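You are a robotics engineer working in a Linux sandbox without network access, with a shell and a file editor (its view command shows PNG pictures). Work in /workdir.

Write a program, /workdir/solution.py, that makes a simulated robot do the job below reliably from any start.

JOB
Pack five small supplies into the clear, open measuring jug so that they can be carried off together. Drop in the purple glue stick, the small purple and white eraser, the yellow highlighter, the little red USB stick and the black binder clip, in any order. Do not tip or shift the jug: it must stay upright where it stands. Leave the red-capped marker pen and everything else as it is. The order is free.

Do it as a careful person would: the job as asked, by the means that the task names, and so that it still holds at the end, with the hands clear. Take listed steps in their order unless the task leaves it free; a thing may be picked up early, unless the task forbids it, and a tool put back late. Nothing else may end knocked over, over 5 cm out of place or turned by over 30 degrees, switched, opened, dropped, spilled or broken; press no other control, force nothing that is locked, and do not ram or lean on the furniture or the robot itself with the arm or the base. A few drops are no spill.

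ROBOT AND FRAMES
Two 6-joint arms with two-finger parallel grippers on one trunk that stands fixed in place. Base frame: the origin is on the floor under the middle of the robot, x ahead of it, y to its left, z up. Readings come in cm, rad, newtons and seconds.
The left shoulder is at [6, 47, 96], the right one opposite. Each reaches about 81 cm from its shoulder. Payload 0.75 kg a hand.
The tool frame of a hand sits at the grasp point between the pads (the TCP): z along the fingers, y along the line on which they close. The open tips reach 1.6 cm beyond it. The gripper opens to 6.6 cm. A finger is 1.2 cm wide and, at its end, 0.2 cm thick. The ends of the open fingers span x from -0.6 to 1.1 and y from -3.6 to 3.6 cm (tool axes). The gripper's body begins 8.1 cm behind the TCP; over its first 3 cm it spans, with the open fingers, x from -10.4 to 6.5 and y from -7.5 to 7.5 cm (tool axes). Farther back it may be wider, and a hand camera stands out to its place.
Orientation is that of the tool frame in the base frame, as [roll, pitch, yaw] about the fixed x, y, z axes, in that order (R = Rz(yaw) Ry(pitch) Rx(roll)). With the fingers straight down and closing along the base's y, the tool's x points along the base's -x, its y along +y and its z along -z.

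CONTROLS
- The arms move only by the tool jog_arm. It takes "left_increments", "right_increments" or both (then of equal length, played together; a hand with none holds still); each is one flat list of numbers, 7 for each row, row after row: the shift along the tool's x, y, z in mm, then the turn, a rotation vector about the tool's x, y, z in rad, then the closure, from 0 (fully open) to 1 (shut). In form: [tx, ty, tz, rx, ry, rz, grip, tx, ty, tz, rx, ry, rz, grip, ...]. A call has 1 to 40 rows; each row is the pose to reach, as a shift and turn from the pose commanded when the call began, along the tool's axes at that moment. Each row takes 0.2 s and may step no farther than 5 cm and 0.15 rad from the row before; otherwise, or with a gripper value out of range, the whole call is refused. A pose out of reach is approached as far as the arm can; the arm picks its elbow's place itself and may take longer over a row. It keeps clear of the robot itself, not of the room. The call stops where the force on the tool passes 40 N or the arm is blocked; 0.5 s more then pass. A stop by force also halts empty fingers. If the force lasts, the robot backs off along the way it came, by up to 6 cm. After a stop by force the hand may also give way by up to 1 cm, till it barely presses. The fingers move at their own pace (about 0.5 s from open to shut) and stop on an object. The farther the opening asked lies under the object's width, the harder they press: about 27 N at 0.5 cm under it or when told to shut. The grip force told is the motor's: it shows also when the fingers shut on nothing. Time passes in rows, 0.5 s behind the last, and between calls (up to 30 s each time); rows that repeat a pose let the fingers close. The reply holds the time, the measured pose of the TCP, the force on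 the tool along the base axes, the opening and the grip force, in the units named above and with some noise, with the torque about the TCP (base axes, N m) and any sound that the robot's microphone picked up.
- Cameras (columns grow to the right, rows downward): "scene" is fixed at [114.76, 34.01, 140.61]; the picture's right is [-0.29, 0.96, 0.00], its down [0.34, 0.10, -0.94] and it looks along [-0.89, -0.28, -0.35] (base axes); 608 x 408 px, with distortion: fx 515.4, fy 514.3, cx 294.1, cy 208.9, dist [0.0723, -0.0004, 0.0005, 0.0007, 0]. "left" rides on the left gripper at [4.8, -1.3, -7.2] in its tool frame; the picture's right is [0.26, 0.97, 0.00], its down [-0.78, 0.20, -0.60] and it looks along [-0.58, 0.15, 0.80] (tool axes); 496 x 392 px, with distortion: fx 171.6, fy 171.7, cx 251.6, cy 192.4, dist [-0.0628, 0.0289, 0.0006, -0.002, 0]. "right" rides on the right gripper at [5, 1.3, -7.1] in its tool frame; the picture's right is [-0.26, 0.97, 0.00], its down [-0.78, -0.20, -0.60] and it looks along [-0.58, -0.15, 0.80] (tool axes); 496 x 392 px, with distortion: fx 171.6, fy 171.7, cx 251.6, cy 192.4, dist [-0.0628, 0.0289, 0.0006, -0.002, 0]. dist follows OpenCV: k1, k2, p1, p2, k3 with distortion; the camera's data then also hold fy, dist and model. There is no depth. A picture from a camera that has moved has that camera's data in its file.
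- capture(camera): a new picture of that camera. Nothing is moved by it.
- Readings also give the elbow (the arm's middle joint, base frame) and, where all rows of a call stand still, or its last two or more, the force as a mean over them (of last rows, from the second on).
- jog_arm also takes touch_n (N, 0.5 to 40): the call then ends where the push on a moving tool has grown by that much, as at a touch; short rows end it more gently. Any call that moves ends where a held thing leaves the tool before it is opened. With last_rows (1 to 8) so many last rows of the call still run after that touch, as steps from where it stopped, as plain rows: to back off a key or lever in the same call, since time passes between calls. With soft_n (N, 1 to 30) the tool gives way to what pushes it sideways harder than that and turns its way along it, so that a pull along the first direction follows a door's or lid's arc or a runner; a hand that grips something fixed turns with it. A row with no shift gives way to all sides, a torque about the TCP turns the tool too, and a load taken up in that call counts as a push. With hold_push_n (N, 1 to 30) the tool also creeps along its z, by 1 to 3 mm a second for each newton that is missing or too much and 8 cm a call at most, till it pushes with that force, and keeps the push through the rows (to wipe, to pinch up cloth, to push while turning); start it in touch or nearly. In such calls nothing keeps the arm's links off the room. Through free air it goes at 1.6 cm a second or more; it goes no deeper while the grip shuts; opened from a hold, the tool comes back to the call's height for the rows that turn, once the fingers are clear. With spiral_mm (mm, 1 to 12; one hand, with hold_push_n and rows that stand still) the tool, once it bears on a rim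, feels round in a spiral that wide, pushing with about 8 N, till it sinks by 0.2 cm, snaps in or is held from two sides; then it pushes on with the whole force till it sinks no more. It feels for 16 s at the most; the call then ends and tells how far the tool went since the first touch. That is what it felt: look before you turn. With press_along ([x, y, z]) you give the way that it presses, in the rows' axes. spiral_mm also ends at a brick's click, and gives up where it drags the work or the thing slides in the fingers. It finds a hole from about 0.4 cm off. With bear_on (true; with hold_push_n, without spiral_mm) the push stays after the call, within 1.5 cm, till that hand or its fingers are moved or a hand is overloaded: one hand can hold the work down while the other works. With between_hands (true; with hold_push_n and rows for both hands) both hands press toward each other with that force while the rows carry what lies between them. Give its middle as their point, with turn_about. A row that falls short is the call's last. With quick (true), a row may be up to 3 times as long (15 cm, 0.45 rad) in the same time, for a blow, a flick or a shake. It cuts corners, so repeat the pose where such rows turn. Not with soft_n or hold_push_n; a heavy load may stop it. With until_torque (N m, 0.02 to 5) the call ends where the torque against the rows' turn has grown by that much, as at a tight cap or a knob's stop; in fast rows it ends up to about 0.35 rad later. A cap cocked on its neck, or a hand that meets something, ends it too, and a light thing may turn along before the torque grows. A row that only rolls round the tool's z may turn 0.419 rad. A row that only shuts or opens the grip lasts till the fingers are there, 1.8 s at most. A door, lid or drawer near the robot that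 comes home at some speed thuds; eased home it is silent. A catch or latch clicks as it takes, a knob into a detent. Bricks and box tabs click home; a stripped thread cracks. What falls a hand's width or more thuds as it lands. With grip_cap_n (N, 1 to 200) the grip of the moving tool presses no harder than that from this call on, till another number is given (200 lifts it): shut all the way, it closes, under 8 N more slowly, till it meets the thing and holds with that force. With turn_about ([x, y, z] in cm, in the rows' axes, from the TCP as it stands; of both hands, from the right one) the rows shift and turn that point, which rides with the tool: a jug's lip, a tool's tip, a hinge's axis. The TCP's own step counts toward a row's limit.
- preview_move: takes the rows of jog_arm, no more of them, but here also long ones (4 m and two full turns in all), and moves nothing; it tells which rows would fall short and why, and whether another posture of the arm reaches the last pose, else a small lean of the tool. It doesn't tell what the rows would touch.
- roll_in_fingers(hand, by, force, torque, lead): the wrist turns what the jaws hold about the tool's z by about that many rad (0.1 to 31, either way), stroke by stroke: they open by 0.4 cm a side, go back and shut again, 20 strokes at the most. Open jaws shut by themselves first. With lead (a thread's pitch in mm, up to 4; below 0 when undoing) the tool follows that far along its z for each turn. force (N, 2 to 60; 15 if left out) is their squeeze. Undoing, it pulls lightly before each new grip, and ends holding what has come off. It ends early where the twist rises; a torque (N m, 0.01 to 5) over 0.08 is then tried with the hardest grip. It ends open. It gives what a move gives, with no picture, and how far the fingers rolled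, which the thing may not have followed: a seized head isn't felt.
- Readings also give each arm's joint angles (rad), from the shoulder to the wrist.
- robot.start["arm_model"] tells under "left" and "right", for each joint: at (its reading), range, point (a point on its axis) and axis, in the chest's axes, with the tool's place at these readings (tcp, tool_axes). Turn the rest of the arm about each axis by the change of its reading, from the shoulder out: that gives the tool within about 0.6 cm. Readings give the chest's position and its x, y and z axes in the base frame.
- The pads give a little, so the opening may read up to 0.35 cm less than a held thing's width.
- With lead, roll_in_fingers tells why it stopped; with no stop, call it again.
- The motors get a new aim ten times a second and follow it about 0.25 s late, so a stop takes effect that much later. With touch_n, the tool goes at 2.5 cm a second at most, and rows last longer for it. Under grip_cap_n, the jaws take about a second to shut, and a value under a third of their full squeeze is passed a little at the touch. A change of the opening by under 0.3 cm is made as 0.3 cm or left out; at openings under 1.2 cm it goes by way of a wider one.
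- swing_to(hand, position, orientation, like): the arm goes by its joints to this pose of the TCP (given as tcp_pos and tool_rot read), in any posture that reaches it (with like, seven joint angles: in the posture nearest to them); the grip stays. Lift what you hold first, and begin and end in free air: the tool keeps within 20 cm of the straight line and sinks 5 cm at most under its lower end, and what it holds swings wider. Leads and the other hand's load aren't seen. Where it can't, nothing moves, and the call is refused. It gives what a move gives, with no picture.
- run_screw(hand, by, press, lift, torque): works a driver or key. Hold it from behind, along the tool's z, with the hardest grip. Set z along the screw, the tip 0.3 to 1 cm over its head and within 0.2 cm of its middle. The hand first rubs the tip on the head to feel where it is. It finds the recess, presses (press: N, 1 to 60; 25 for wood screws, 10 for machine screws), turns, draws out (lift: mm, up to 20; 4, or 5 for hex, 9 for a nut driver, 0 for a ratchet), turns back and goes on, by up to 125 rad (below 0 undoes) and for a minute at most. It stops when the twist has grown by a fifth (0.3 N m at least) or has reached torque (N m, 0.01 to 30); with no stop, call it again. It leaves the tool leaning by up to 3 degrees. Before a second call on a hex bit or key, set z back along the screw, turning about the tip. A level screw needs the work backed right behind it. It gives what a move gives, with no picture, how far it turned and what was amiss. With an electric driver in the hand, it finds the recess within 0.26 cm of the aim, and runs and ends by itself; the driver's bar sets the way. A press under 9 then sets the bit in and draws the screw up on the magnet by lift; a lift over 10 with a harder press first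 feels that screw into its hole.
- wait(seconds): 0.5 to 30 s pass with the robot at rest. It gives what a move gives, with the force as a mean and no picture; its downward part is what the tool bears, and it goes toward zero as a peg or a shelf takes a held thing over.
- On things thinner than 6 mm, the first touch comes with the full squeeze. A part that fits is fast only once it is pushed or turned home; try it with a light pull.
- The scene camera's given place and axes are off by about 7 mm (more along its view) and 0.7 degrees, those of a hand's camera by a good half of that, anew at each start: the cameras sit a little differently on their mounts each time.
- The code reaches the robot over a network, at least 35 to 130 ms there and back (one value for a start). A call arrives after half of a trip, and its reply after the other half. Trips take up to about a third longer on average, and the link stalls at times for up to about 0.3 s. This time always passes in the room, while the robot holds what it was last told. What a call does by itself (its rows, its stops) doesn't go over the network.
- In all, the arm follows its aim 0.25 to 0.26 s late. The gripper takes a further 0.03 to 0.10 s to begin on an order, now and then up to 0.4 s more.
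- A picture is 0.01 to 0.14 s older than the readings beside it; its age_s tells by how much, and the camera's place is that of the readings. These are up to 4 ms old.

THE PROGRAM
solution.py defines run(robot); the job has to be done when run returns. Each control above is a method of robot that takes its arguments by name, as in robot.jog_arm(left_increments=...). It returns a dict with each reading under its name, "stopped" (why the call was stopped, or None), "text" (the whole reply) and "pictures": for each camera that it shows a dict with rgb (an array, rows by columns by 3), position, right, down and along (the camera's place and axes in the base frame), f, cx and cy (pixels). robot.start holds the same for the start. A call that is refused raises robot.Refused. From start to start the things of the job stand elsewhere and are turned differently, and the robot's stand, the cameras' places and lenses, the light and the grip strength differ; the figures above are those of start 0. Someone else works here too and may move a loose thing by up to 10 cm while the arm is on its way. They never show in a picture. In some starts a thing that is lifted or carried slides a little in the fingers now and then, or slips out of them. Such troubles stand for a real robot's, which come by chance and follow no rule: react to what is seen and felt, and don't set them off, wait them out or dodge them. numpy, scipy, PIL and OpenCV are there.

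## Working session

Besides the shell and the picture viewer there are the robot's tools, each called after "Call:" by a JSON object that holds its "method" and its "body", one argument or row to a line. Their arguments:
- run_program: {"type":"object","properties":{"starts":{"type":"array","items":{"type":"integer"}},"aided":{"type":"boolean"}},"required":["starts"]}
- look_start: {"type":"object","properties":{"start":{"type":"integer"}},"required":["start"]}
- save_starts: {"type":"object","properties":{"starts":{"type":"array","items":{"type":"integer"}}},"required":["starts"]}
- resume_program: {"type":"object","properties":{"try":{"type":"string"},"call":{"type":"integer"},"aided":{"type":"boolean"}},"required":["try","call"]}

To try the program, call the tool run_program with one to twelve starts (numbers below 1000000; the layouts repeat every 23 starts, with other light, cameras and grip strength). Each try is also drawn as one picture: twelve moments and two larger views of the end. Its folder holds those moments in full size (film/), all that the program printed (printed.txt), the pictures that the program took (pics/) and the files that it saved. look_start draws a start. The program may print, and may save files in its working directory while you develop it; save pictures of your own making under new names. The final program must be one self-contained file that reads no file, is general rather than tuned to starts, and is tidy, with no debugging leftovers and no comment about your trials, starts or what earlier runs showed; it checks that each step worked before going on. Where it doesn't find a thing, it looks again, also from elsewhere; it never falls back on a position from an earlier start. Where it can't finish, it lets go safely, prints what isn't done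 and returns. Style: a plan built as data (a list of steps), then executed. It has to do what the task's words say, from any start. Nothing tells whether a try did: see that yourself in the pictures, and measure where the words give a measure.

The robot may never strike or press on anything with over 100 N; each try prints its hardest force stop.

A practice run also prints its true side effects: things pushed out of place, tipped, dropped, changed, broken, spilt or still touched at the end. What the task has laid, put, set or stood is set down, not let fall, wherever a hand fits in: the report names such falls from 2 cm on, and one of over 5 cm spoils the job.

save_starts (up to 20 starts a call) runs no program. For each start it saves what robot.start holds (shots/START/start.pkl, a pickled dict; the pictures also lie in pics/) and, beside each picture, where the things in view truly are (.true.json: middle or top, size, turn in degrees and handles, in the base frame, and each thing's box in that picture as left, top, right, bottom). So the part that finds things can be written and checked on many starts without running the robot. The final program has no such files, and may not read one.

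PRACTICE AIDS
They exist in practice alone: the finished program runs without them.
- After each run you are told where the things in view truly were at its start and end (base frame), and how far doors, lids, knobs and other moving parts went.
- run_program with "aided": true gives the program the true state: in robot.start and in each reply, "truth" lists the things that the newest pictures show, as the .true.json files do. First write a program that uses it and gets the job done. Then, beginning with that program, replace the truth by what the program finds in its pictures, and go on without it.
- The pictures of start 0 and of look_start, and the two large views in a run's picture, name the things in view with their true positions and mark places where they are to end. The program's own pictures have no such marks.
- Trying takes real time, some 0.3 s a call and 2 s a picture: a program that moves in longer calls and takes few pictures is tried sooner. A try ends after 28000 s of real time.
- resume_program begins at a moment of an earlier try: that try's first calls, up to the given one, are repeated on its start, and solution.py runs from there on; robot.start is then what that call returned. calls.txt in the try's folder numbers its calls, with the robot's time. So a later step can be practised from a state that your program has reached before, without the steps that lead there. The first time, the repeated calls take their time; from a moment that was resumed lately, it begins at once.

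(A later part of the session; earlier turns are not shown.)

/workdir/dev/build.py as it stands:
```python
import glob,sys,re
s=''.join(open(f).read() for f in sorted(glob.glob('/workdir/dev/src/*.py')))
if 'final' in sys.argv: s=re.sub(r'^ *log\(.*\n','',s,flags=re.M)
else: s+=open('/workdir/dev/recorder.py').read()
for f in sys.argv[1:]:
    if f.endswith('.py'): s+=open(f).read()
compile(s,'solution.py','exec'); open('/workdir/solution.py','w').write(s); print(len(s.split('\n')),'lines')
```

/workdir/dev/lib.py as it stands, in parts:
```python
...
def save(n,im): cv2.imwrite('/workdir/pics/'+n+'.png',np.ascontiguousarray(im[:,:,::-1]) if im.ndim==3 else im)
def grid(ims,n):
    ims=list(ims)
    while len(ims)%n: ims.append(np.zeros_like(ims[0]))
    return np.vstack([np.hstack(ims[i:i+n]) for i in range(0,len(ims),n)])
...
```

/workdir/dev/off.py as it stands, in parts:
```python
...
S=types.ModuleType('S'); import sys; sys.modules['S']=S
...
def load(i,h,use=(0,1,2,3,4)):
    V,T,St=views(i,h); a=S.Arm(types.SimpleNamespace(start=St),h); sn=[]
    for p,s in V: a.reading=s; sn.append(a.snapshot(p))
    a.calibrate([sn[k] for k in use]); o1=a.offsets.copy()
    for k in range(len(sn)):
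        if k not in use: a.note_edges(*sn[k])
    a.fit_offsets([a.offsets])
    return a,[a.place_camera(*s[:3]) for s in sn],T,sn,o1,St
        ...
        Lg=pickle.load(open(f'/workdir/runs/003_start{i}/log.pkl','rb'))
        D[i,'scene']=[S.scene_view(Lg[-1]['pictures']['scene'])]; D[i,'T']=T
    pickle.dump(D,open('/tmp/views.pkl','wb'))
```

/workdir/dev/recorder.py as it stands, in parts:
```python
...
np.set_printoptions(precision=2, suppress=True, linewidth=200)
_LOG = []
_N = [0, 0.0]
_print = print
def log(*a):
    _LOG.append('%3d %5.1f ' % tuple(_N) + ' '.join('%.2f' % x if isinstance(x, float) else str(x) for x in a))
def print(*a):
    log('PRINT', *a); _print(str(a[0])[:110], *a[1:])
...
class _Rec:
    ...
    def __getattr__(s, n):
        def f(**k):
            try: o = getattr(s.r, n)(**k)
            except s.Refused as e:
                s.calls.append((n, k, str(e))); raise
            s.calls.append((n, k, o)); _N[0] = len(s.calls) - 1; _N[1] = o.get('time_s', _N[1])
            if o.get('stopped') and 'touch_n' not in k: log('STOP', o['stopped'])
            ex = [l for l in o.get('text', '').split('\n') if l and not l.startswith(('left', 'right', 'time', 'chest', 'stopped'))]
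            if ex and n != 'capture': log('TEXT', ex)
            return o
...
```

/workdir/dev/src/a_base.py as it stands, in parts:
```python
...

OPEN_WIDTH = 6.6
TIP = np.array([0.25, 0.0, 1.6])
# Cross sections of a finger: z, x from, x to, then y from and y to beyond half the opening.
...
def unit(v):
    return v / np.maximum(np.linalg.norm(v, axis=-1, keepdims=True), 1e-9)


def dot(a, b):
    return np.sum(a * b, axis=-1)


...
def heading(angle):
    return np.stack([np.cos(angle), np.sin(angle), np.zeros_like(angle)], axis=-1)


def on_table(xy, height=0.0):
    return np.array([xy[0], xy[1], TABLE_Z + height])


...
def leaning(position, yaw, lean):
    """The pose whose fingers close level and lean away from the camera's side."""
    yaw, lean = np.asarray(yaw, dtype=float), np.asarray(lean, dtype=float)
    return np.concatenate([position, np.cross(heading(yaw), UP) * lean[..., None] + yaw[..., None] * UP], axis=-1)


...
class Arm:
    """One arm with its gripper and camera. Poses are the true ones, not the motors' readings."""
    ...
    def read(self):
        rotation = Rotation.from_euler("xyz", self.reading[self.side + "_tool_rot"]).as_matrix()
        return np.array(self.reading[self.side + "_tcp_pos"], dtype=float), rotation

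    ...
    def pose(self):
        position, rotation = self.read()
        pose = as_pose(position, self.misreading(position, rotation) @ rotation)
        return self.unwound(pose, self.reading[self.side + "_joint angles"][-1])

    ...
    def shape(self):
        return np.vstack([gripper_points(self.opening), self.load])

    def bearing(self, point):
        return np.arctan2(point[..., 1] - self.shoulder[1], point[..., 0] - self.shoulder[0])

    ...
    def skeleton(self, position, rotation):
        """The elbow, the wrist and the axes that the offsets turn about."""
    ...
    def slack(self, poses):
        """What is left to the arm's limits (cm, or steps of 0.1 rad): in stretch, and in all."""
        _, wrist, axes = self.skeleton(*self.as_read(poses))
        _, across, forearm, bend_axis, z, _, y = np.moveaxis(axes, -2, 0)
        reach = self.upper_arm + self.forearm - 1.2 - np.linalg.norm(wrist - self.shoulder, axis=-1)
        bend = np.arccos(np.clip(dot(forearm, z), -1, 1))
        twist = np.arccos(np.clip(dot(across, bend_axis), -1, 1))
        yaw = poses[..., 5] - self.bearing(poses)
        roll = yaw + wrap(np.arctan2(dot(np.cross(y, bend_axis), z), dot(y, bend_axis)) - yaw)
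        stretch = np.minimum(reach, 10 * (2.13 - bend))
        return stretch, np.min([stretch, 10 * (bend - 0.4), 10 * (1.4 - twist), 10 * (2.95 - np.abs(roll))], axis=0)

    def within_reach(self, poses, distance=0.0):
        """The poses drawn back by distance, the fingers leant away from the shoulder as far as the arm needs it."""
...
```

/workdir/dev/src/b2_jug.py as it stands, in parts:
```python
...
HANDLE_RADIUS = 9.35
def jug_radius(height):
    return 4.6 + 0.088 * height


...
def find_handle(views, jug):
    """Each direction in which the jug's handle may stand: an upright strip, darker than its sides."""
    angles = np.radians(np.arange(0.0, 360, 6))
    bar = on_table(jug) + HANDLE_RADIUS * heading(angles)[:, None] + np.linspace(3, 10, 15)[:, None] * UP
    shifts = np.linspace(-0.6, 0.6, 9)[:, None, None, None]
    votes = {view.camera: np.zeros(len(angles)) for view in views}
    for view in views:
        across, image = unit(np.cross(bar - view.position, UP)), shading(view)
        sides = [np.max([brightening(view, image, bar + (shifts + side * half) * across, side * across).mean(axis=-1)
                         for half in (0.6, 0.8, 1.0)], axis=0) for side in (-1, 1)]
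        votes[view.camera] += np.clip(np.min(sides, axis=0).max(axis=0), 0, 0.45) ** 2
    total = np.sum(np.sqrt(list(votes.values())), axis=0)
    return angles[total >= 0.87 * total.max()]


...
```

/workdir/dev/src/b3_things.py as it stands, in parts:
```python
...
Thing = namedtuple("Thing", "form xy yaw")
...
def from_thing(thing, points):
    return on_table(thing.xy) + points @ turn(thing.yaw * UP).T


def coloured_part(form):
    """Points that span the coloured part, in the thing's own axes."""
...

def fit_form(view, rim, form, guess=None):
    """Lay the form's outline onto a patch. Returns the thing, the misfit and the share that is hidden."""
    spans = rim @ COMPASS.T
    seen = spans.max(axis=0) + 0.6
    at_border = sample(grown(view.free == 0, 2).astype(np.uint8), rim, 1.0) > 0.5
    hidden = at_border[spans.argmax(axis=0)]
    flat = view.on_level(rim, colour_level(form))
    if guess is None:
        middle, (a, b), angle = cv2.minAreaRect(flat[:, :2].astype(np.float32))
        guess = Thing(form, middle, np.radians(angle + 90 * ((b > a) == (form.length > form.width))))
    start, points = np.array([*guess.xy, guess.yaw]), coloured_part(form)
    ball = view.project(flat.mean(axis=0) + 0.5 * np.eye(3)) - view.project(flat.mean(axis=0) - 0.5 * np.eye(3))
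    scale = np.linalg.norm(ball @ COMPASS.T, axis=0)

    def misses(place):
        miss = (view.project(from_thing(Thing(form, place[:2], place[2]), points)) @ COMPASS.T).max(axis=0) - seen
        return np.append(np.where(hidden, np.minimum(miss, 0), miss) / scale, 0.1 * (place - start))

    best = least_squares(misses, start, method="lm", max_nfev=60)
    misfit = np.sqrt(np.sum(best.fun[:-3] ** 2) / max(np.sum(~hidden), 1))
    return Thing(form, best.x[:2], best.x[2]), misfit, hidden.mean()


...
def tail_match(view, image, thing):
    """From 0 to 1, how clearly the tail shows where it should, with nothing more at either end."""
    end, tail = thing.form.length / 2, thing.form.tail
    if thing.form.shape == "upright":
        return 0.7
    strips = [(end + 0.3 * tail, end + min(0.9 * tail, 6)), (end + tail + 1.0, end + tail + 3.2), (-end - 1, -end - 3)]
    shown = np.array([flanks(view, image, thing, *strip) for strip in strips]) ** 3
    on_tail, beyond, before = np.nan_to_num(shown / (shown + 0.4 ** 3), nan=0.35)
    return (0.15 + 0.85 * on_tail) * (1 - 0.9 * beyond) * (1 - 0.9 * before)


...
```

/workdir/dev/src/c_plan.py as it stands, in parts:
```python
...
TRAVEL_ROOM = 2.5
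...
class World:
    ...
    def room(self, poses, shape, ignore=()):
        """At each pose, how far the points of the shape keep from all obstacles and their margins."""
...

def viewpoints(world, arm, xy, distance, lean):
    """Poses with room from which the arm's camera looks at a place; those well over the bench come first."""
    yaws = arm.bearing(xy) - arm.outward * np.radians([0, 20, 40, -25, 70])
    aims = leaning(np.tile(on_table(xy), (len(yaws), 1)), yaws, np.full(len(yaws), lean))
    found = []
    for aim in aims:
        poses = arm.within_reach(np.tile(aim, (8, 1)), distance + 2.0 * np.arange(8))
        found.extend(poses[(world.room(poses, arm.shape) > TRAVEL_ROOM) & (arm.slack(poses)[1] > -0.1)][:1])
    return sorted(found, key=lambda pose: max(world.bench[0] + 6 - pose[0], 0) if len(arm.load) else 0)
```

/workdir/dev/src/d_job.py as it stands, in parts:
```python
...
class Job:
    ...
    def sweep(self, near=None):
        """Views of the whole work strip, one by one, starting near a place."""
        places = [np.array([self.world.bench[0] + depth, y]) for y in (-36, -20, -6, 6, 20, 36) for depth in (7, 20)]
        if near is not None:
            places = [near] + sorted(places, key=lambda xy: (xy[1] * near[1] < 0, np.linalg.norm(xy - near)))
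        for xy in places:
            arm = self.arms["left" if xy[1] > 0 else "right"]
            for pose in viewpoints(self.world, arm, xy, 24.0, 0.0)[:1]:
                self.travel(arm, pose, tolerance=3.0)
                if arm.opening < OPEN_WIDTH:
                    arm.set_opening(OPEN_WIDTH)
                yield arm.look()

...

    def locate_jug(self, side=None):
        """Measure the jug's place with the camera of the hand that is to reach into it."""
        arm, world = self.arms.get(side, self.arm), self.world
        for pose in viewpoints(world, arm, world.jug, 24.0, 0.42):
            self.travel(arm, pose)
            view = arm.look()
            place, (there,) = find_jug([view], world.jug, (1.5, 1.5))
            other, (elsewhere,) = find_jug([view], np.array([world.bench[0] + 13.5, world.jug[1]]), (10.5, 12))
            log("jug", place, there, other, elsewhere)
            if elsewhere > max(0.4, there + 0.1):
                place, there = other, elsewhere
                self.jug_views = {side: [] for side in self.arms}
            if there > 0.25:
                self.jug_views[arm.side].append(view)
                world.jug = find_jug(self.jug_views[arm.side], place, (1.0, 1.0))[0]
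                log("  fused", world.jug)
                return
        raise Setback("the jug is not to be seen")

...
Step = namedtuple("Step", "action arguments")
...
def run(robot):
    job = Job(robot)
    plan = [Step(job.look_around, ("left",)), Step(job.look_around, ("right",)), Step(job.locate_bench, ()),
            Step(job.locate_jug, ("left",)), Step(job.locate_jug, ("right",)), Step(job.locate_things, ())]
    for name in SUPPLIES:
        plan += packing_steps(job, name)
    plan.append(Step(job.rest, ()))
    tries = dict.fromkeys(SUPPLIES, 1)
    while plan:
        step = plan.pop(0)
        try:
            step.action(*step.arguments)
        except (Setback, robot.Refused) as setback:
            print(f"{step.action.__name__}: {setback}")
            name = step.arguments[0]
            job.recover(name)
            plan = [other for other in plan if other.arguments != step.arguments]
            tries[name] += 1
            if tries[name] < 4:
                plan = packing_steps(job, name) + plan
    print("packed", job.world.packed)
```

Call:
{"method": "run_program", "body": {
  "starts": [0]
}}

```text
start 0: the program ran to its end; ended at 106 s after 66 calls; force stops 1, the hardest at 40 N; side effects: glue stick is still touched; picture: runs/005_start0/film.png
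truly, at the start (base frame, cm): glue stick middle [52.4, 4.6, 89.8], turned -77.0 degrees; measuring jug middle [37.0, 2.2, 92.2], turned 82.0 degrees; eraser middle [35.3, 15.9, 85.6], turned -24.0 degrees; highlighter middle [49.6, -26.7, 85.8], turned 139.0 degrees; usb stick middle [33.3, -14.5, 85.4], turned -41.0 degrees; binder clip middle [39.0, -35.0, 85.8], turned 177.0 degrees; marker pen middle [44.0, 27.0, 85.9], turned 0.0 degrees
truly, at the end (base frame, cm): glue stick middle [52.6, 6.2, 91.9], turned -77.0 degrees; measuring jug middle [36.8, 2.5, 92.2], turned 78.0 degrees; eraser middle [35.3, 15.9, 85.6], turned -24.0 degrees; highlighter middle [38.0, 3.4, 91.4], turned 57.0 degrees; usb stick middle [33.3, -14.5, 85.4], turned -41.0 degrees; binder clip middle [39.0, -35.0, 85.8], turned 177.0 degrees; pen case lid middle [61.8, 11.0, 86.9], turned to -0.0 degrees (shut 0.0, open 100.0); pen case middle [62.0, 11.0, 85.8], turned -90.0 degrees; blank ballpoint pen middle [64.9, -2.4, 86.2], turned -90.0 degrees; blank ballpoint pen middle [64.9, -5.4, 86.2], turned -90.0 degrees; blank ballpoint pen middle [64.9, -8.6, 86.2], turned 90.0 degrees; pen button middle [71.8, -2.5, 86.0], slid to -0.0 (shut 0.0, open 0.5); pen tray middle [65.5, -10.0, 85.5], turned -90.0 degrees; pen case lid middle [73.8, 11.5, 86.9], turned to -0.0 degrees (shut 0.0, open 100.0); blank ballpoint pen middle [64.9, -11.4, 86.2], turned -90.0 degrees; pen case middle [74.0, 11.5, 85.8], turned -90.0 degrees
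truly, parts that move: pen case lid turns from 0 (shut) to 100 (open) degrees: -0 at the start, -0 to -0 on the way, -0 at the end; pen case lid turns from 0 (shut) to 100 (open) degrees: -0 at the start, -0 to -0 on the way, -0 at the end; pen case lid turns from 0 (shut) to 100 (open) degrees: -0 at the start, -0 to -0 on the way, -0 at the end; pen button slides from 0 (shut) to 5 (open) mm: -0 at the start, -0 to -0 on the way, -0 at the end
carry: stopped in row 3 (left hand): the force on the tool passed its limit at 40 N (the readings are from aft
pped in row 3 (left hand): the force on the tool passed its limit at 40 N (the readings are from after the stop); the commanded pose is now the measured one

During handling of the above exception, another exception occurred:

Traceback (most recent call last):
  File "solution.py", line 1207, in run
    try: _run(r)
         ~~~~^^^
  File "solution.py", line 1168, in run
    job.recover(name)
    ~~~~~~~~~~~^^^^^^
  File "solution.py", line 1136, in recover
    self.touch_down(grasp.pose)
    ~~~~~~~~~~~~~~~^^^^^^^^^^^^
  File "solution.py", line 1087, in touch_down
    raise Setback("the fingers met something above the table")
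<run_path>.Setback: the fingers met something above the table

calls [66, 106.2] cpu 4
```

View /workdir/runs/005_start0/film.png

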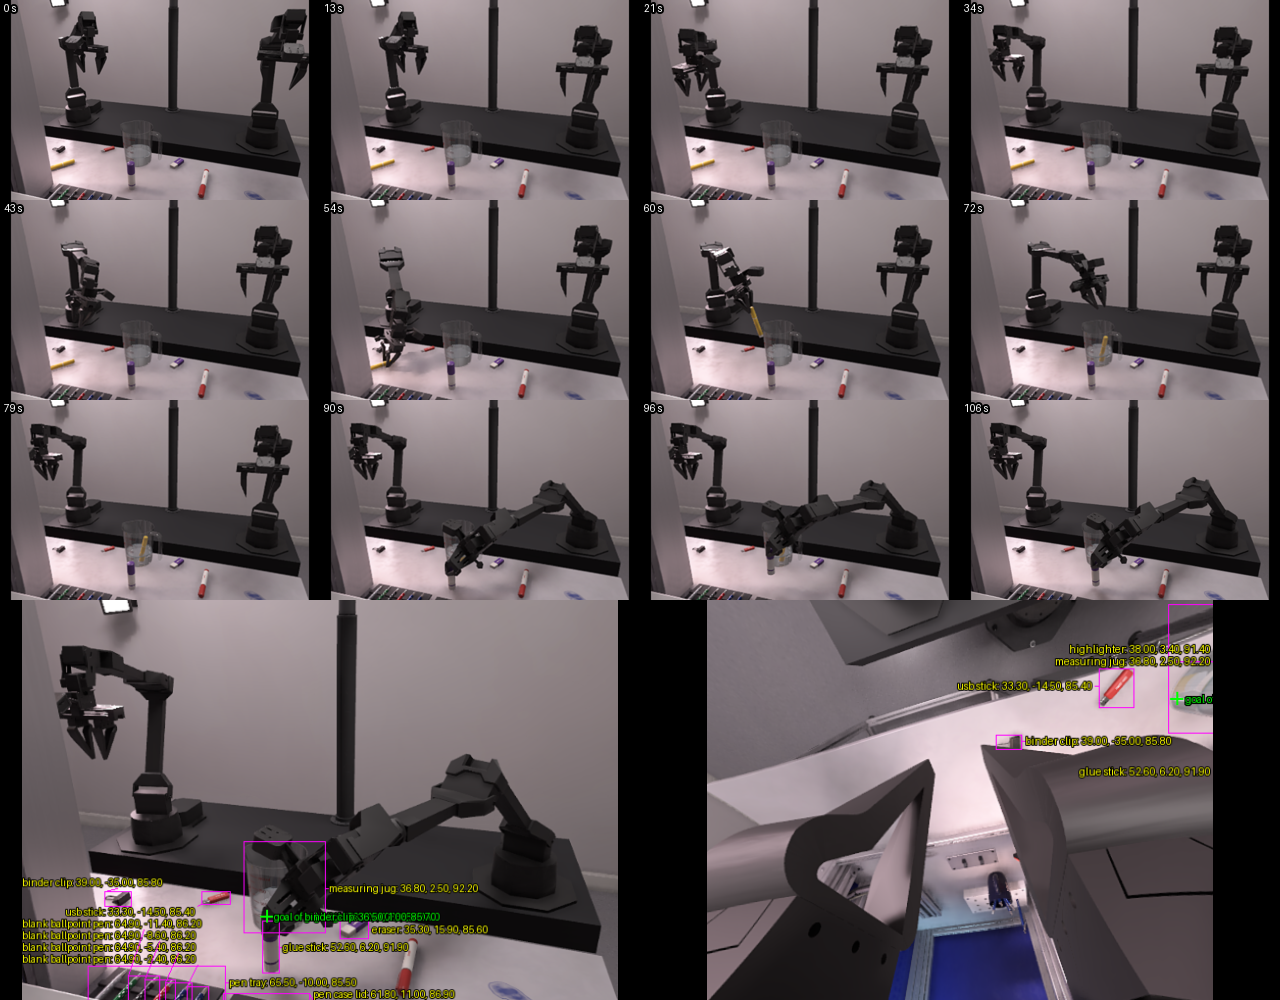

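```bash
cd /workdir/dev; head -40 ../runs/005_start0/log.txt | cut -c1-200; cat > calls.py <<'E'
import sys,pickle,glob,numpy as np
np.set_printoptions(precision=2,suppress=True,linewidth=200)
L=pickle.load(open(glob.glob('/workdir/runs/%s/log.pkl'%sys.argv[1])[0],'rb'))
for i in range(int(sys.argv[2]),min(len(L),int(sys.argv[3])+1)):
    n,k,o=L[i]
    if n!='jog_arm' or isinstance(o,str): print(i,n,o if isinstance(o,str) else k); continue
    h='left' if 'left_increments' in k else 'right'; r=np.reshape(k[h+'_increments'],(-1,7))
    print(i,'%.1f'%o['time_s'],h[0],len(r),np.array(o[h+'_tcp_pos']),np.degrees(o[h+'_tool_rot']).round(),'F',np.round(o[h+'_ft_force']),'w',o[h+'_grip_width'],np.array(o[h+'_joint angles'])[[0,1,3,4,5,6]],(o['stopped'] or '')[:60])
E
python calls.py 005_start0 18 66
```

```text
 22  30.6 jug [36.63  0.1 ] 0.60 [36.63  0.1 ] 0.60
 22  30.6   fused [36.63  0.1 ]
 25  37.7 jug [36.53  0.8 ] 0.61 [36.53  0.8 ] 0.61
 25  37.7   fused [36.53  0.8 ]
 25  37.7     saw glu0(52.5,4.4)2.43 USB5(32.6,-14.0)1.93 era2(34.5,16.0)1.31 mar6(48.4,26.8)1.27 bin7(38.8,-33.3)1.24 hig4(49.2,-26.1)0.80
 25  37.7 bench [29.53 57.72] handles [ 42.  78.  84. 144. 150. 156. 162.] ['glue stick', 'USB stick', 'eraser', 'marker pen', 'binder clip', 'highlighter']
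 25  37.7 highlighter right [ 46.69 -24.19  86.59] [-12.43 -15.67 141.58] 4.40
 28  44.3     saw hig4(48.8,-26.2)0.36 bin7(38.7,-33.1)0.33 USB5(32.3,-14.1)0.26
 28  44.3   aim [ 48.78 -26.23] [-0.38 -0.08] -0.68
 30  46.8     saw USB5(32.3,-14.2)0.45 hig4(48.9,-26.5)0.11 mar6(62.9,-8.7)0.03
 30  46.8   aim [ 48.85 -26.49] [ 0.08 -0.26] -1.78
 32  52.0   touch -0.16 [-3.6, -3.6, -2.1] True
 33  53.0   touch -0.12 [0.6, 1.2, 2.3] True
 35  55.3   grip [-0.19 -0.15 -0.11] [-0.45  0.74  0.33] 1.59
 38  59.9 jug [35.93  1.5 ] 0.28 [35.93  1.5 ] 0.28
 38  59.9   fused [36.53  0.8 ]
 42  67.5   drop [ 37.29   1.99 101.59] [ 37.93 -24.22  57.44] 1.36 [ 0.04 -0.05  0.09] 1.50
 47  74.7 jug [36.43  1.1 ] 0.60 [36.43  1.1 ] 0.60
 47  74.7   fused [36.43  0.9 ]
 47  74.7     saw 
 47  74.7 glue stick left [52.43  4.1  92.91] [ -39.23    7.81 -101.26] 5.20
 51  84.6     saw glu0(52.2,4.8)0.45
 51  84.6   aim [52.19  4.82] [-0.3  0.4] 132.00
 53  87.1     saw glu0(52.1,5.0)0.35
 53  87.1   aim [52.07  4.96] [-0.12  0.14] -0.93
 57  92.7   grip [ 0.09 -0.15 -0.16] [-0.08 -0.11 -0.01] 2.34
 59  95.6 STOP stopped in row 3 (left hand): the force on the tool passed its limit at 40 N (the readings are from after the stop); the commanded pose is now the measured one
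 59  95.6 TEXT ['stops so far: 1, the hardest at 40 N']
 59  95.6 PRINT carry: stopped in row 3 (left hand): the force on the tool passed its limit at 40 N (the readings are from after the stop); the commanded pose is now the measured one
 60  97.2 TEXT ['stops so far: 1, the hardest at 40 N']
 61  98.3 TEXT ['stops so far: 1, the hardest at 40 N']
 62  99.9 TEXT ['stops so far: 1, the hardest at 40 N']
 63 102.6 TEXT ['stops so far: 1, the hardest at 40 N']
 64 103.6 TEXT ['stops so far: 1, the hardest at 40 N']
 65 104.7 TEXT ['stops so far: 1, the hardest at 40 N']
 65 104.7   touch 1.83 [7.6, -4.8, 1.2] True
 66 106.2 TEXT ['stops so far: 1, the hardest at 40 N']
 66 106.2   touch 1.85 [3.3, -2.7, 1.1] True
 66 106.2 Traceback (most recent call last):
  File "solution.py", line 1164, in run
18 22.9 r 6 [ 40.06 -15.42 111.99] [-180.   11. -111.] F [-14. -13. -11.] w 6.6 [ 0.71  0.29  0.98  0.09  1.7  -0.48] 
19 capture {'camera': 'right'}
20 27.1 r 12 [ 28.52 -41.32 113.42] [ 176.    0. -177.] F [11.  4.  6.] w 6.6 [ 0.19 -0.4   1.72  0.07  1.81  0.16] 
21 30.6 l 14 [ 31.08   9.35 106.61] [176.  24. 121.] F [-7. 13. -7.] w 6.6 [ 1.01  0.04  1.56 -0.07  1.12  0.01] 
22 capture {'camera': 'left'}
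23 34.2 l 14 [ 28.65  41.4  113.29] [178.   1. 178.] F [ 2. -2. -9.] w 6.6 [ 0.27 -0.39  1.72 -0.03  1.81  0.23] 
24 37.7 r 14 [ 31.05  -8.91 106.71] [ 178.   24. -124.] F [ -8. -12.  -4.] w 6.6 [ 0.97  0.05  1.54  0.04  1.14 -0.03] 
25 capture {'camera': 'right'}
26 42.9 r 16 [ 42.41 -20.12 101.89] [-178.  -17.  -37.] F [-11. -11.  -6.] w 6.6 [ 0.76  0.26  1.4  -0.3   1.41 -1.7 ] 
27 44.3 r 3 [ 42.52 -20.22 101.92] [-179.  -17.  -37.] F [-11. -10.  -5.] w 4.39 [ 0.76  0.26  1.39 -0.3   1.42 -1.7 ] 
28 capture {'camera': 'right'}
29 46.8 r 8 [ 45.03 -22.91  92.14] [-179.  -17.  -38.] F [2. 2. 6.] w 4.39 [ 0.68  0.35  1.59 -0.32  1.13 -1.67] 
30 capture {'camera': 'right'}
31 48.6 r 5 [ 45.91 -23.92  89.02] [-179.  -18.  -41.] F [0. 2. 6.] w 4.39 [ 0.66  0.41  1.62 -0.35  1.06 -1.61] 
32 52.0 r 17 [ 46.32 -24.3   86.43] [-179.  -18.  -41.] F [-4. -4. -2.] w 4.39 [ 0.64  0.45  1.64 -0.35  1.   -1.61] stopped in row 14 (right hand): the force on the tool change
33 53.0 r 7 [ 46.29 -24.49  86.47] [-180.  -17.  -41.] F [1. 1. 2.] w 4.39 [ 0.64  0.45  1.64 -0.35  1.01 -1.61] stopped in row 2 (right hand): the force on the tool changed
34 53.9 r 1 [ 46.32 -24.53  86.48] [-180.  -17.  -41.] F [-0.  2. -2.] w 4.39 [ 0.64  0.45  1.64 -0.35  1.01 -1.61] 
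35 55.3 r 3 [ 46.28 -24.58  86.48] [180. -17. -40.] F [ 4.  4. -1.] w 1.59 [ 0.64  0.45  1.64 -0.35  1.01 -1.62] 
36 56.9 r 5 [ 46.08 -24.8   91.21] [178. -17. -40.] F [  0.   0. -10.] w 1.59 [ 0.63  0.39  1.57 -0.33  1.16 -1.68] 
37 59.9 r 11 [ 38.13  -9.26 107.18] [-180.   26.  -81.] F [-1. -3. -9.] w 1.52 [ 0.72  0.29  1.21  0.38  1.4  -1.03] 
38 capture {'camera': 'right'}
39 63.0 r 11 [ 37.14   2.54 111.54] [ 178.   46. -122.] F [13. 20.  7.] w 1.5 [ 1.    0.29  1.2   0.05  0.85 -0.04] 
40 64.2 r 3 [ 37.05   2.08 109.  ] [ 178.   46. -123.] F [10. 18.  6.] w 1.5 [ 0.99  0.27  1.31  0.05  0.76 -0.04] 
41 66.4 r 8 [ 37.28   1.8  103.56] [ 178.   48. -124.] F [2. 3. 7.] w 1.5 [ 0.99  0.27  1.51  0.06  0.52 -0.04] 
42 67.5 r 2 [ 37.33   1.94 101.68] [ 178.   46. -124.] F [-2. -3.  2.] w 1.5 [ 0.99  0.3   1.52  0.06  0.52 -0.04] 
43 69.3 r 3 [ 37.34   1.98 101.67] [ 178.   46. -124.] F [4. 5. 3.] w 2.9 [ 0.99  0.3   1.52  0.07  0.51 -0.05] 
44 72.0 r 10 [ 37.28   2.23 109.63] [ 178.   44. -123.] F [-5. -4. -8.] w 2.9 [ 0.99  0.3   1.23  0.06  0.85 -0.04] 
45 73.0 r 2 [ 37.31   2.07 110.62] [ 178.   45. -123.] F [ 1.  1. -6.] w 2.9 [ 0.99  0.29  1.22  0.06  0.85 -0.04] 
46 74.7 r 5 [ 31.46  -7.13 107.85] [ 178.   27. -122.] F [ 9. 15.  4.] w 2.9 [ 0.98  0.08  1.49  0.06  1.11 -0.05] 
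47 capture {'camera': 'right'}
48 78.7 r 15 [ 28.07 -42.42 113.8 ] [ 176.   -0. -177.] F [ 3.  1. -9.] w 2.9 [ 0.14 -0.41  1.72  0.08  1.83  0.11] 
49 83.2 l 19 [ 54.67  14.79 105.54] [177.  38.  78.] F [-28.  12. -11.] w 6.6 [ 0.38  0.76  0.54  0.63  1.63 -1.29] 
50 84.6 l 3 [ 54.73  14.73 105.57] [176.  38.  77.] F [-29.  12. -12.] w 5.2 [ 0.38  0.78  0.52  0.64  1.63 -1.29] 
51 capture {'camera': 'left'}
52 87.1 l 8 [52.64  7.85 97.7 ] [177.  38.  75.] F [ 5. -1.  7.] w 5.2 [ 0.51  0.8   0.74  0.63  1.38 -1.35] 
53 capture {'camera': 'left'}
54 88.4 l 2 [52.67  7.49 96.41] [177.  38.  75.] F [ 6. -2.  5.] w 5.2 [ 0.51  0.81  0.77  0.63  1.35 -1.37] 
55 90.5 l 7 [51.72  4.76 92.37] [178.  37.  76.] F [-25.  17.  -1.] w 5.2 [ 0.56  0.88  0.77  0.63  1.28 -1.36] 
56 91.3 l 1 [52.1   4.51 92.75] [177.  38.  76.] F [0. 1. 2.] w 5.2 [ 0.56  0.88  0.75  0.63  1.28 -1.36] 
57 92.7 l 3 [52.1   4.5  92.75] [177.  38.  76.] F [-10.   6.  -0.] w 2.34 [ 0.56  0.88  0.75  0.63  1.28 -1.36] 
58 94.5 l 5 [52.07  4.48 97.27] [177.  38.  76.] F [-13.   7.  -7.] w 2.34 [ 0.56  0.89  0.6   0.61  1.4  -1.26] 
59 95.6 l 13 [52.12  4.52 98.56] [176.  38.  76.] F [-30.  19.  -8.] w 2.34 [ 0.56  0.87  0.59  0.61  1.4  -1.25] stopped in row 3 (left hand): the force on the tool passed i
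60 97.2 l 5 [ 52.17   4.27 102.11] [172.  41.  75.] F [ 32. -21.   6.] w 2.34 [ 0.56  0.81  0.61  0.63  1.36 -1.24] 
61 98.3 l 2 [ 52.06   4.47 104.  ] [170.  41.  74.] F [-1. -1. -8.] w 2.34 [ 0.56  0.78  0.61  0.63  1.37 -1.23] 
62 99.9 l 5 [ 54.17  14.94 105.5 ] [177.  39.  77.] F [ 24. -10.   3.] w 2.34 [ 0.38  0.73  0.61  0.65  1.61 -1.32] 
63 102.6 l 10 [52.34  6.44 97.63] [174.  38.  74.] F [-10.   6.   0.] w 2.33 [ 0.53  0.8   0.75  0.63  1.34 -1.36] 
64 103.6 l 2 [52.37  6.38 95.13] [176.  38.  75.] F [ 5. -2.  6.] w 2.33 [ 0.53  0.83  0.78  0.63  1.31 -1.37] 
65 104.7 l 18 [52.25  6.21 94.74] [177.  37.  75.] F [ 8. -5.  1.] w 2.33 [ 0.54  0.83  0.78  0.63  1.31 -1.37] stopped in row 2 (left hand): the force on the tool changed 
66 106.2 l 16 [52.28  6.07 94.76] [176.  38.  75.] F [ 3. -3.  1.] w 2.33 [ 0.54  0.83  0.78  0.63  1.3  -1.37] stopped in row 4 (left hand): the force on the tool changed 
```

```bash
cd /workdir/dev; cat > t13.py <<'E'
from off import *
for i in range(12):
    L=pickle.load(open(f'/workdir/runs/003_start{i}/log.pkl','rb'))
    for h in('left','right'):
        a=S.Arm(types.SimpleNamespace(start=L[0]),h); R=[]
        for o in L[1:]:
            a.reading=o['prev']; el,wr,_=a.skeleton(*a.read()); r=np.linalg.norm(wr-a.shoulder); F=np.array(a.reading[h+'_ft_force'])
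            R.append((abs(F@S.unit(wr-a.shoulder))*np.sqrt(1-(r/60.6)**2),r,np.linalg.norm(F)))
        R=np.array(R); print(i,h[0],R[R[:,0].argmax()],R[R[:,1].argmax()],end='   ')
    print()
E
python t13.py; grep -c "passed its limit" ../runs/003*/printed.txt
cat > pics.py <<'E'
from lib import *
import sys,glob
ims=[]
for arg in sys.argv[1:]:
    run,sel=arg.split(':'); L=pickle.load(open(glob.glob('/workdir/runs/%s/log.pkl'%run)[0],'rb'))
    for part in sel.split(','):
        a,b=(part.split('-')*2)[:2]
        for i in range(int(a),min(int(b)+1,len(L))):
            if L[i][0]=='capture':
                im=cv2.resize(np.array(list(L[i][2]['pictures'].values())[0]['rgb']),(496,392)); cv2.putText(im,'%s %d'%(run,i),(4,380),0,.7,(255,255,0),2); ims.append(im)
n=3 if len(ims)<=9 else 4 if len(ims)<=16 else 5
g=grid(ims,min(n,len(ims))); f=min(1,1500/g.shape[1]); save('z',cv2.resize(g,None,fx=f,fy=f,interpolation=cv2.INTER_AREA))
E
python pics.py 005_start0:25-53
```

```text
0 l [11.81 50.14 21.72] [ 2.54 57.73  8.64]   0 r [10.15 50.34 18.6 ] [ 5.36 57.86 18.47]   
1 l [11.03 49.43 19.74] [ 3.79 57.83 12.99]   1 r [10.3  55.1  24.89] [ 7.05 57.78 23.75]   
2 l [11.79 47.94 19.83] [ 8.38 57.72 27.78]   2 r [10.83 50.35 19.7 ] [ 7.91 57.74 26.39]   
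3 l [10.44 44.23 16.83] [ 7.88 57.84 26.55]   3 r [10.09 45.35 16.2 ] [ 7.66 57.77 25.62]   
4 l [ 9.14 50.39 16.86] [ 1.73 57.77  6.  ]   4 r [ 9.87 50.18 18.37] [ 0.73 57.7   4.94]   
5 l [10.53 50.15 19.41] [ 4.7  57.79 15.61]   5 r [ 9.83 50.18 18.46] [ 2.39 57.81  8.49]   
6 l [11.26 48.41 19.23] [ 4.91 57.69 16.24]   6 r [10.42 50.25 19.51] [ 2.43 58.84 10.63]   
7 l [10.09 50.2  18.96] [ 7.69 57.76 25.76]   7 r [10.71 50.18 19.96] [ 8.04 57.74 26.81]   
8 l [11.05 50.11 20.7 ] [ 7.11 57.71 23.6 ]   8 r [10.11 50.27 18.67] [ 7.91 57.81 26.5 ]   
9 l [11.08 50.34 20.28] [ 7.05 57.85 23.76]   9 r [11.04 50.34 19.99] [ 0.74 57.68  4.  ]   
10 l [10.59 50.3  19.21] [ 5.24 57.82 17.51]   10 r [ 9.68 45.18 15.34] [ 6.71 57.79 22.73]   
11 l [10.   50.31 18.12] [ 0.53 59.64  4.73]   11 r [11.16 50.21 20.88] [ 8.65 57.75 28.83]   
../runs/003_start0/printed.txt:0
../runs/003_start1/printed.txt:0
../runs/003_start10/printed.txt:0
../runs/003_start11/printed.txt:0
../runs/003_start2/printed.txt:0
../runs/003_start3/printed.txt:0
../runs/003_start4/printed.txt:0
../runs/003_start5/printed.txt:0
../runs/003_start6/printed.txt:0
../runs/003_start7/printed.txt:0
../runs/003_start8/printed.txt:0
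../runs/003_start9/printed.txt:0
```

View /workdir/pics/z.png

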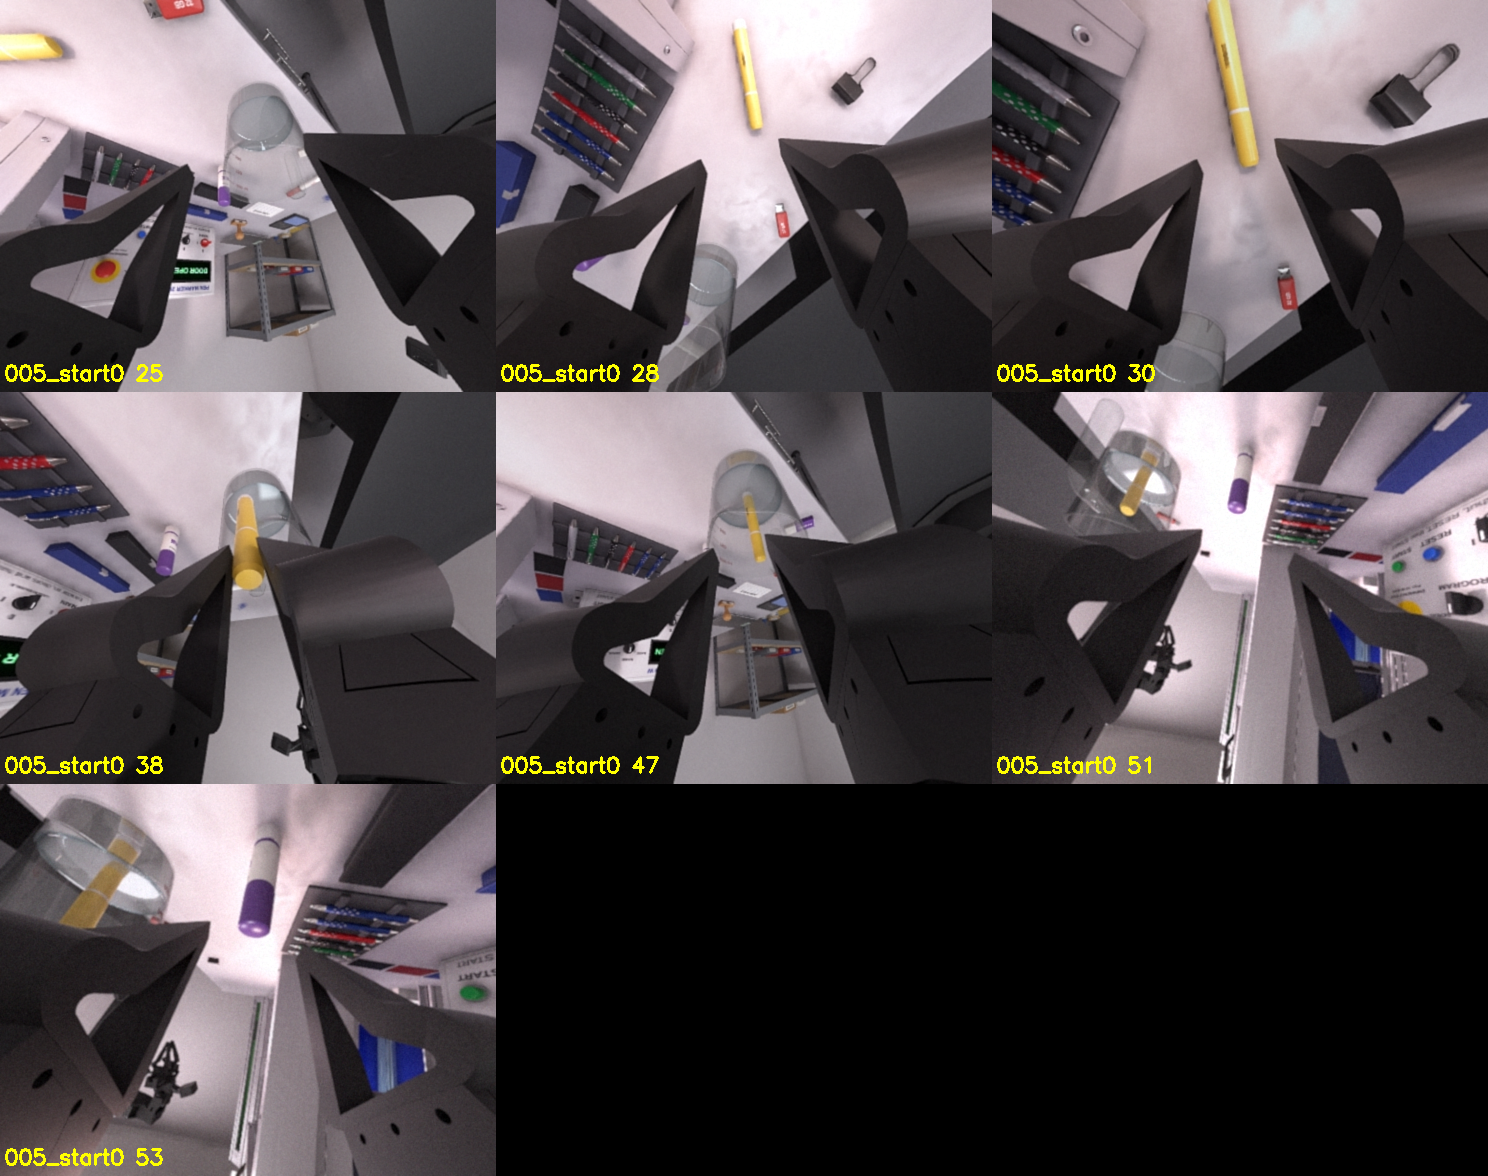

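```bash
cd /workdir/dev; cat > ed.py <<'E'
def sub(p,*pairs):
    p='/workdir/dev/'+p; s=open(p).read()
    for a,b in zip(pairs[::2],pairs[1::2]):
        assert s.count(a)==1,(s.count(a),a)
        s=s.replace(a,b)
    open(p,'w').write(s)
def between(p,a,b,new):
    p='/workdir/dev/'+p; s=open(p).read(); i=s.index(a); j=s.index(b,i) if b else len(s)
    open(p,'w').write(s[:i]+new+s[j:])
E
python - <<'E'
from ed import *
sub('src/a_base.py',"self.forearm - 1.2 - np","self.forearm - ELBOW_SPARE - np",
"OPEN_WIDTH = 6.6\n","# Reach that is left unused: along a nearly straight arm the joints' friction reads as a large force.\nELBOW_SPARE = 4.2\nOPEN_WIDTH = 6.6\n")
sub('src/b3_things.py','''    if thing.form.shape == "upright":
        return 0.7''','''    if thing.form.shape == "upright" or tail < 1:
        return 0.7''',"form, guess=None):","form):",'''    if guess is None:
        middle, (a, b), angle = cv2.minAreaRect(flat[:, :2].astype(np.float32))
        guess = Thing(form, middle, np.radians(angle + 90 * ((b > a) == (form.length > form.width))))
    start, points = np.array([*guess.xy, guess.yaw]), coloured_part(form)
''','''    middle, (a, b), angle = cv2.minAreaRect(flat[:, :2].astype(np.float32))
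    start = np.array([*middle, np.radians(angle + 90 * ((b > a) == (form.length > form.width)))])
    points = coloured_part(form)
''')
sub('src/b2_jug.py',"        votes[view.camera] += np.clip(np.min(sides, axis=0).max(axis=0), 0, 0.45) ** 2\n",
"""        off_flank = np.abs(np.abs(dot(across[:, 0], heading(angles))) * HANDLE_RADIUS - jug_radius(3)) > 1.1
        votes[view.camera] += off_flank * np.clip(np.min(sides, axis=0).max(axis=0), 0, 0.45) ** 2
""")
between('src/c_plan.py','def viewpoints',None,'''def viewpoints(world, arm, xy, lean, beyond):
    """Poses with room from which the fingers point a little beyond a place; with a load, over the bench first."""
    found = []
    for yaw in arm.bearing(xy) - arm.outward * np.radians([0, 20, 40, -25, 70]):
        aim = leaning(on_table(xy) + beyond * heading(yaw), yaw, lean)
        poses = arm.within_reach(np.tile(aim, (8, 1)), np.linspace(24, 38, 8))
        found.extend(poses[(world.room(poses, arm.shape) > TRAVEL_ROOM) & (arm.slack(poses)[1] > -0.1)][:1])
    return sorted(found, key=lambda pose: max(world.bench[0] + 6 - pose[0], 0) if len(arm.load) else 0)


''')
sub('src/d_job.py',"viewpoints(self.world, arm, xy, 24.0, 0.0)","viewpoints(self.world, arm, xy, 0.0, 0.0)",
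"def locate_jug(self, side=None):","def locate_jug(self, side=None, beyond=4.0):",
"for pose in viewpoints(world, arm, world.jug, 24.0, 0.42):","for pose in viewpoints(world, arm, world.jug, 0.42, beyond)[:1] + viewpoints(world, arm, world.jug, 0.3, -5)[1:]:",
'''Step(job.locate_jug, ("left",)), Step(job.locate_jug, ("right",)), ''','''*(Step(job.locate_jug, (side, beyond)) for side in ("left", "right") for beyond in (-8, 2)), ''')
sub('recorder.py',"'chest', 'stopped'))]","'chest', 'stop'))]","            return o\n","""            for t in o.get('truth', []):
                p = np.array([*t['centre'], t['yaw'] / 10, t.get('tilt', 0) / 10]); n = t['name']
                if n not in _T or np.abs(p - _T[n]).max() > 0.09:
                    if 'pen ' not in n and 'blank' not in n: log('      truth', n, p * [1, 1, 1, 10, 10])
                    _T[n] = p
            return o
""","_LOG = []\n","_LOG = []; _T = {}\n")
E
python t12.py | grep -E "high|glue|no hand"; python t10.py | grep -v wrong | cut -c1-40; python build.py
```

```text
0 high r [ 47. -25.] rpy [  0. -30. 139.] skew -0 op 4.4 room 1.9 | drop z 99.8 lean 35 low 6.0 br 3.4 c 1.1 0.4s
0 glue l [53.  4.] rpy [ -0.  30. -62.] skew 15 op 5.2 room 1.2 | drop z 101.9 lean 25 low 9.0 br 2.1 c 1.3 0.1s
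1 high r [ 46. -28.] rpy [ -0. -20. 119.] skew -0 op 4.4 room 2.5 | drop z 100.4 lean 40 low 7.0 br 3.8 c 1.3 0.5s
1 glue l [54. 21.] rpy [  0.  30. -24.] skew -45 op 5.2 room 4.4 | drop z 101.9 lean 30 low 9.0 br 1.7 c 1.3 0.5s
2 high r [ 49. -25.] rpy [   0.  -20. -126.] skew 0 op 4.4 room 3.1 | drop z 101.6 lean 45 low 8.0 br 3.4 c 1.4 0.2s
2 glue l [54. 25.] rpy [ -0.  30. -18.] skew 30 op 5.2 room 4.2 | drop z 101.9 lean 25 low 9.0 br 2.1 c 1.3 0.6s
3 high r [ 58. -17.] rpy [ 22. -20. -86.] skew 0 op 3.1 room 0.9 | drop z 101.2 lean 45 low 9.0 br 3.8 c 1.6 0.8s
3 glue l [56.  9.] rpy [  0.  30. -39.] skew -90 op 5.2 room 4.8 | drop z 102.0 lean 45 low 9.0 br 2.7 c 1.5 0.1s
4 high r [ 49. -30.] rpy [  0. -20. -85.] skew 0 op 4.4 room 2.9 | drop z 100.4 lean 40 low 7.0 br 3.8 c 1.3 0.3s
4 glue l [44. 18.] rpy [  0.  30. -37.] skew 60 op 5.2 room 4.8 | drop z 102.0 lean 35 low 9.0 br 2.1 c 1.4 0.6s
5 high r [ 50. -11.] rpy [ -7. -10. 162.] skew 0 op 4.4 room 1.3 | drop z 101.8 lean 50 low 12.0 br 3.9 c 2.1 0.2s
5 glue l [55. 15.] rpy [ -0.  30. -33.] skew -45 op 5.2 room 3.0 | drop z 101.9 lean 30 low 9.0 br 1.7 c 1.3 0.3s
6 high r [ 43. -13.] rpy [   0.  -20. -120.] skew 0 op 4.4 room 2.2 | drop z 101.8 lean 55 low 10.0 br 2.5 c 1.8 0.2s
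6 glue l [57. 26.] rpy [ -0.  30. -16.] skew -30 op 5.2 room 3.8 | drop z 101.9 lean 25 low 9.0 br 2.1 c 1.3 0.5s
7 high r [ 51. -35.] rpy [ -7. -30. 121.] skew 0 op 4.4 room 0.9 | drop z 100.0 lean 35 low 6.0 br 3.5 c 1.1 1.5s
7 glue l [55.  4.] rpy [  0.  40. -38.] skew 75 op 5.2 room 3.2 | drop z 102.0 lean 45 low 9.0 br 2.1 c 1.5 0.1s
8 high r [ 41. -22.] rpy [  0. -20. 145.] skew 0 op 4.4 room 4.1 | drop z 100.4 lean 40 low 7.0 br 3.8 c 1.3 0.5s
8 glue l [53. 14.] rpy [  0.  30. -58.] skew -30 op 5.2 room 2.3 | drop z 101.9 lean 25 low 9.0 br 2.1 c 1.3 0.3s
9 high r [ 48. -19.] rpy [   0.  -30. -111.] skew 0 op 4.4 room 1.8 | drop z 100.9 lean 40 low 7.0 br 2.9 c 1.2 0.2s
9 glue l [35. 12.] rpy [  0.  30. -47.] skew -90 op 5.2 room 7.8 | drop z 102.0 lean 35 low 9.0 br 2.0 c 1.4 0.5s
10 high r [ 48. -35.] rpy [   0.  -20. -128.] skew 0 op 4.4 room 4.3 | drop z 100.4 lean 40 low 7.0 br 3.8 c 1.3 0.4s
10 glue l [54. 17.] rpy [ -0.  30. -50.] skew 15 op 5.2 room 4.4 | drop z 102.0 lean 40 low 9.0 br 2.4 c 1.4 0.4s
11 high r [ 57. -18.] rpy [ 14. -10. -78.] skew -12 op 4.8 room 1.5 | drop z 102.8 lean 60 low 11.0 br 3.7 c 2.1 0.3s
11 glue l [59. 20.] rpy [  0.  30. -36.] skew -75 op 5.2 room 5.3 | drop z 102.9 lean 55 low 10.0 br 3.5 c 1.7 0.2s
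0 0.07 [-4.  2.] glue 0.3/-68/2.4 eras 0
1 0.07 [-6.  0.] glue 0.6/77/2.7 eras 0.
2 0.08 [-2.  4.] glue 0.3/148/2.4 eras 0
3 0.08 [9.] glue 0.0/24/3.3 eras 0.5/1/1
4 0.08 [ 4. 10. -8. -2.] glue 0.7/138/3.
5 0.07 [-8. -2.  4. 10.] glue 0.3/83/3.1
6 0.08 [0. 6.] glue 0.4/86/2.3 eras 0.3/
7 0.08 [-2.  4.] glue 0.2/2/3.4 eras 0.3
8 0.08 [-2.  4.] glue 0.2/110/3.5 eras 0
9 0.08 [-7. -1.  5.] glue 0.2/-31/1.5 er
10 0.08 [ 3. -9. -3.] glue 0.6/133/2.1 e
11 0.09 [-8. -2.  4. 10.] glue 0.3/-125/
glue stick [0.16 0.37 0.57 0.65]
eraser [0.08 0.14 0.33 0.69]
highlighter [0.17 0.23 0.55 0.64]
USB stick [0.11 0.25 0.51 0.73]
marker pen [0.26 0.39 0.56 0.84]
binder clip [0.07 0.23 0.46 0.67]
1218 lines
```

Call:
{"method": "run_program", "body": {
  "starts": [0],
  "aided": true
}}

```text
start 0: the program ran to its end; ended at 0 s after 0 calls; force stops 0; side effects: none; picture: runs/006_start0/film.png
truly, at the start (base frame, cm): glue stick middle [52.4, 4.6, 89.8], turned -77.0 degrees; measuring jug middle [37.0, 2.2, 92.2], turned 82.0 degrees; eraser middle [35.3, 15.9, 85.6], turned -24.0 degrees; highlighter middle [49.6, -26.7, 85.8], turned 139.0 degrees; usb stick middle [33.3, -14.5, 85.4], turned -41.0 degrees; binder clip middle [39.0, -35.0, 85.8], turned 177.0 degrees; marker pen middle [44.0, 27.0, 85.9], turned 0.0 degrees
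truly, at the end (base frame, cm): glue stick middle [52.4, 4.6, 89.8], turned -77.0 degrees; measuring jug middle [37.0, 2.2, 92.2], turned 82.0 degrees; eraser middle [35.3, 15.9, 85.6], turned -24.0 degrees; highlighter middle [49.6, -26.7, 85.8], turned 139.0 degrees; usb stick middle [33.3, -14.5, 85.4], turned -41.0 degrees; binder clip middle [39.0, -35.0, 85.8], turned 177.0 degrees; marker pen middle [44.0, 27.0, 85.9], turned 0.0 degrees
(most recent call last):
  File "solution.py", line 1213, in run
    try: _run(r)
         ~~~~^^^
  File "solution.py", line 1165, in run
    step.action(*step.arguments)
    ~~~~~~~~~~~^^^^^^^^^^^^^^^^^
  File "solution.py", line 978, in look_around
    snapshots = [arm.snapshot()]
                 ~~~~~~~~~~~~^^
  File "solution.py", line 373, in snapshot
    picture = picture or self.robot.capture(camera=self.side)["pictures"][self.side]
                         ~~~~~~~~~~~~~~~~~~^^^^^^^^^^^^^^^^^^
  File "solution.py", line 1196, in f
    try: o = getattr(s.r, n)(**k)
                          ^
UnboundLocalError: cannot access local variable 'n' where it is not associated with a value

calls [0, 0.0] cpu 0
```

```bash
cd /workdir/dev; python - <<'E'
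from ed import *
sub('recorder.py',"; n = t['name']","; m = t['name']","if n not in _T or np.abs(p - _T[n])","if m not in _T or np.abs(p - _T[m])","'pen ' not in n and 'blank' not in n: log('      truth', n,","'pen ' not in m and 'blank' not in m: log('      truth', m,","_T[n] = p","_T[m] = p")
E
python build.py
```

```text
1218 lines
```

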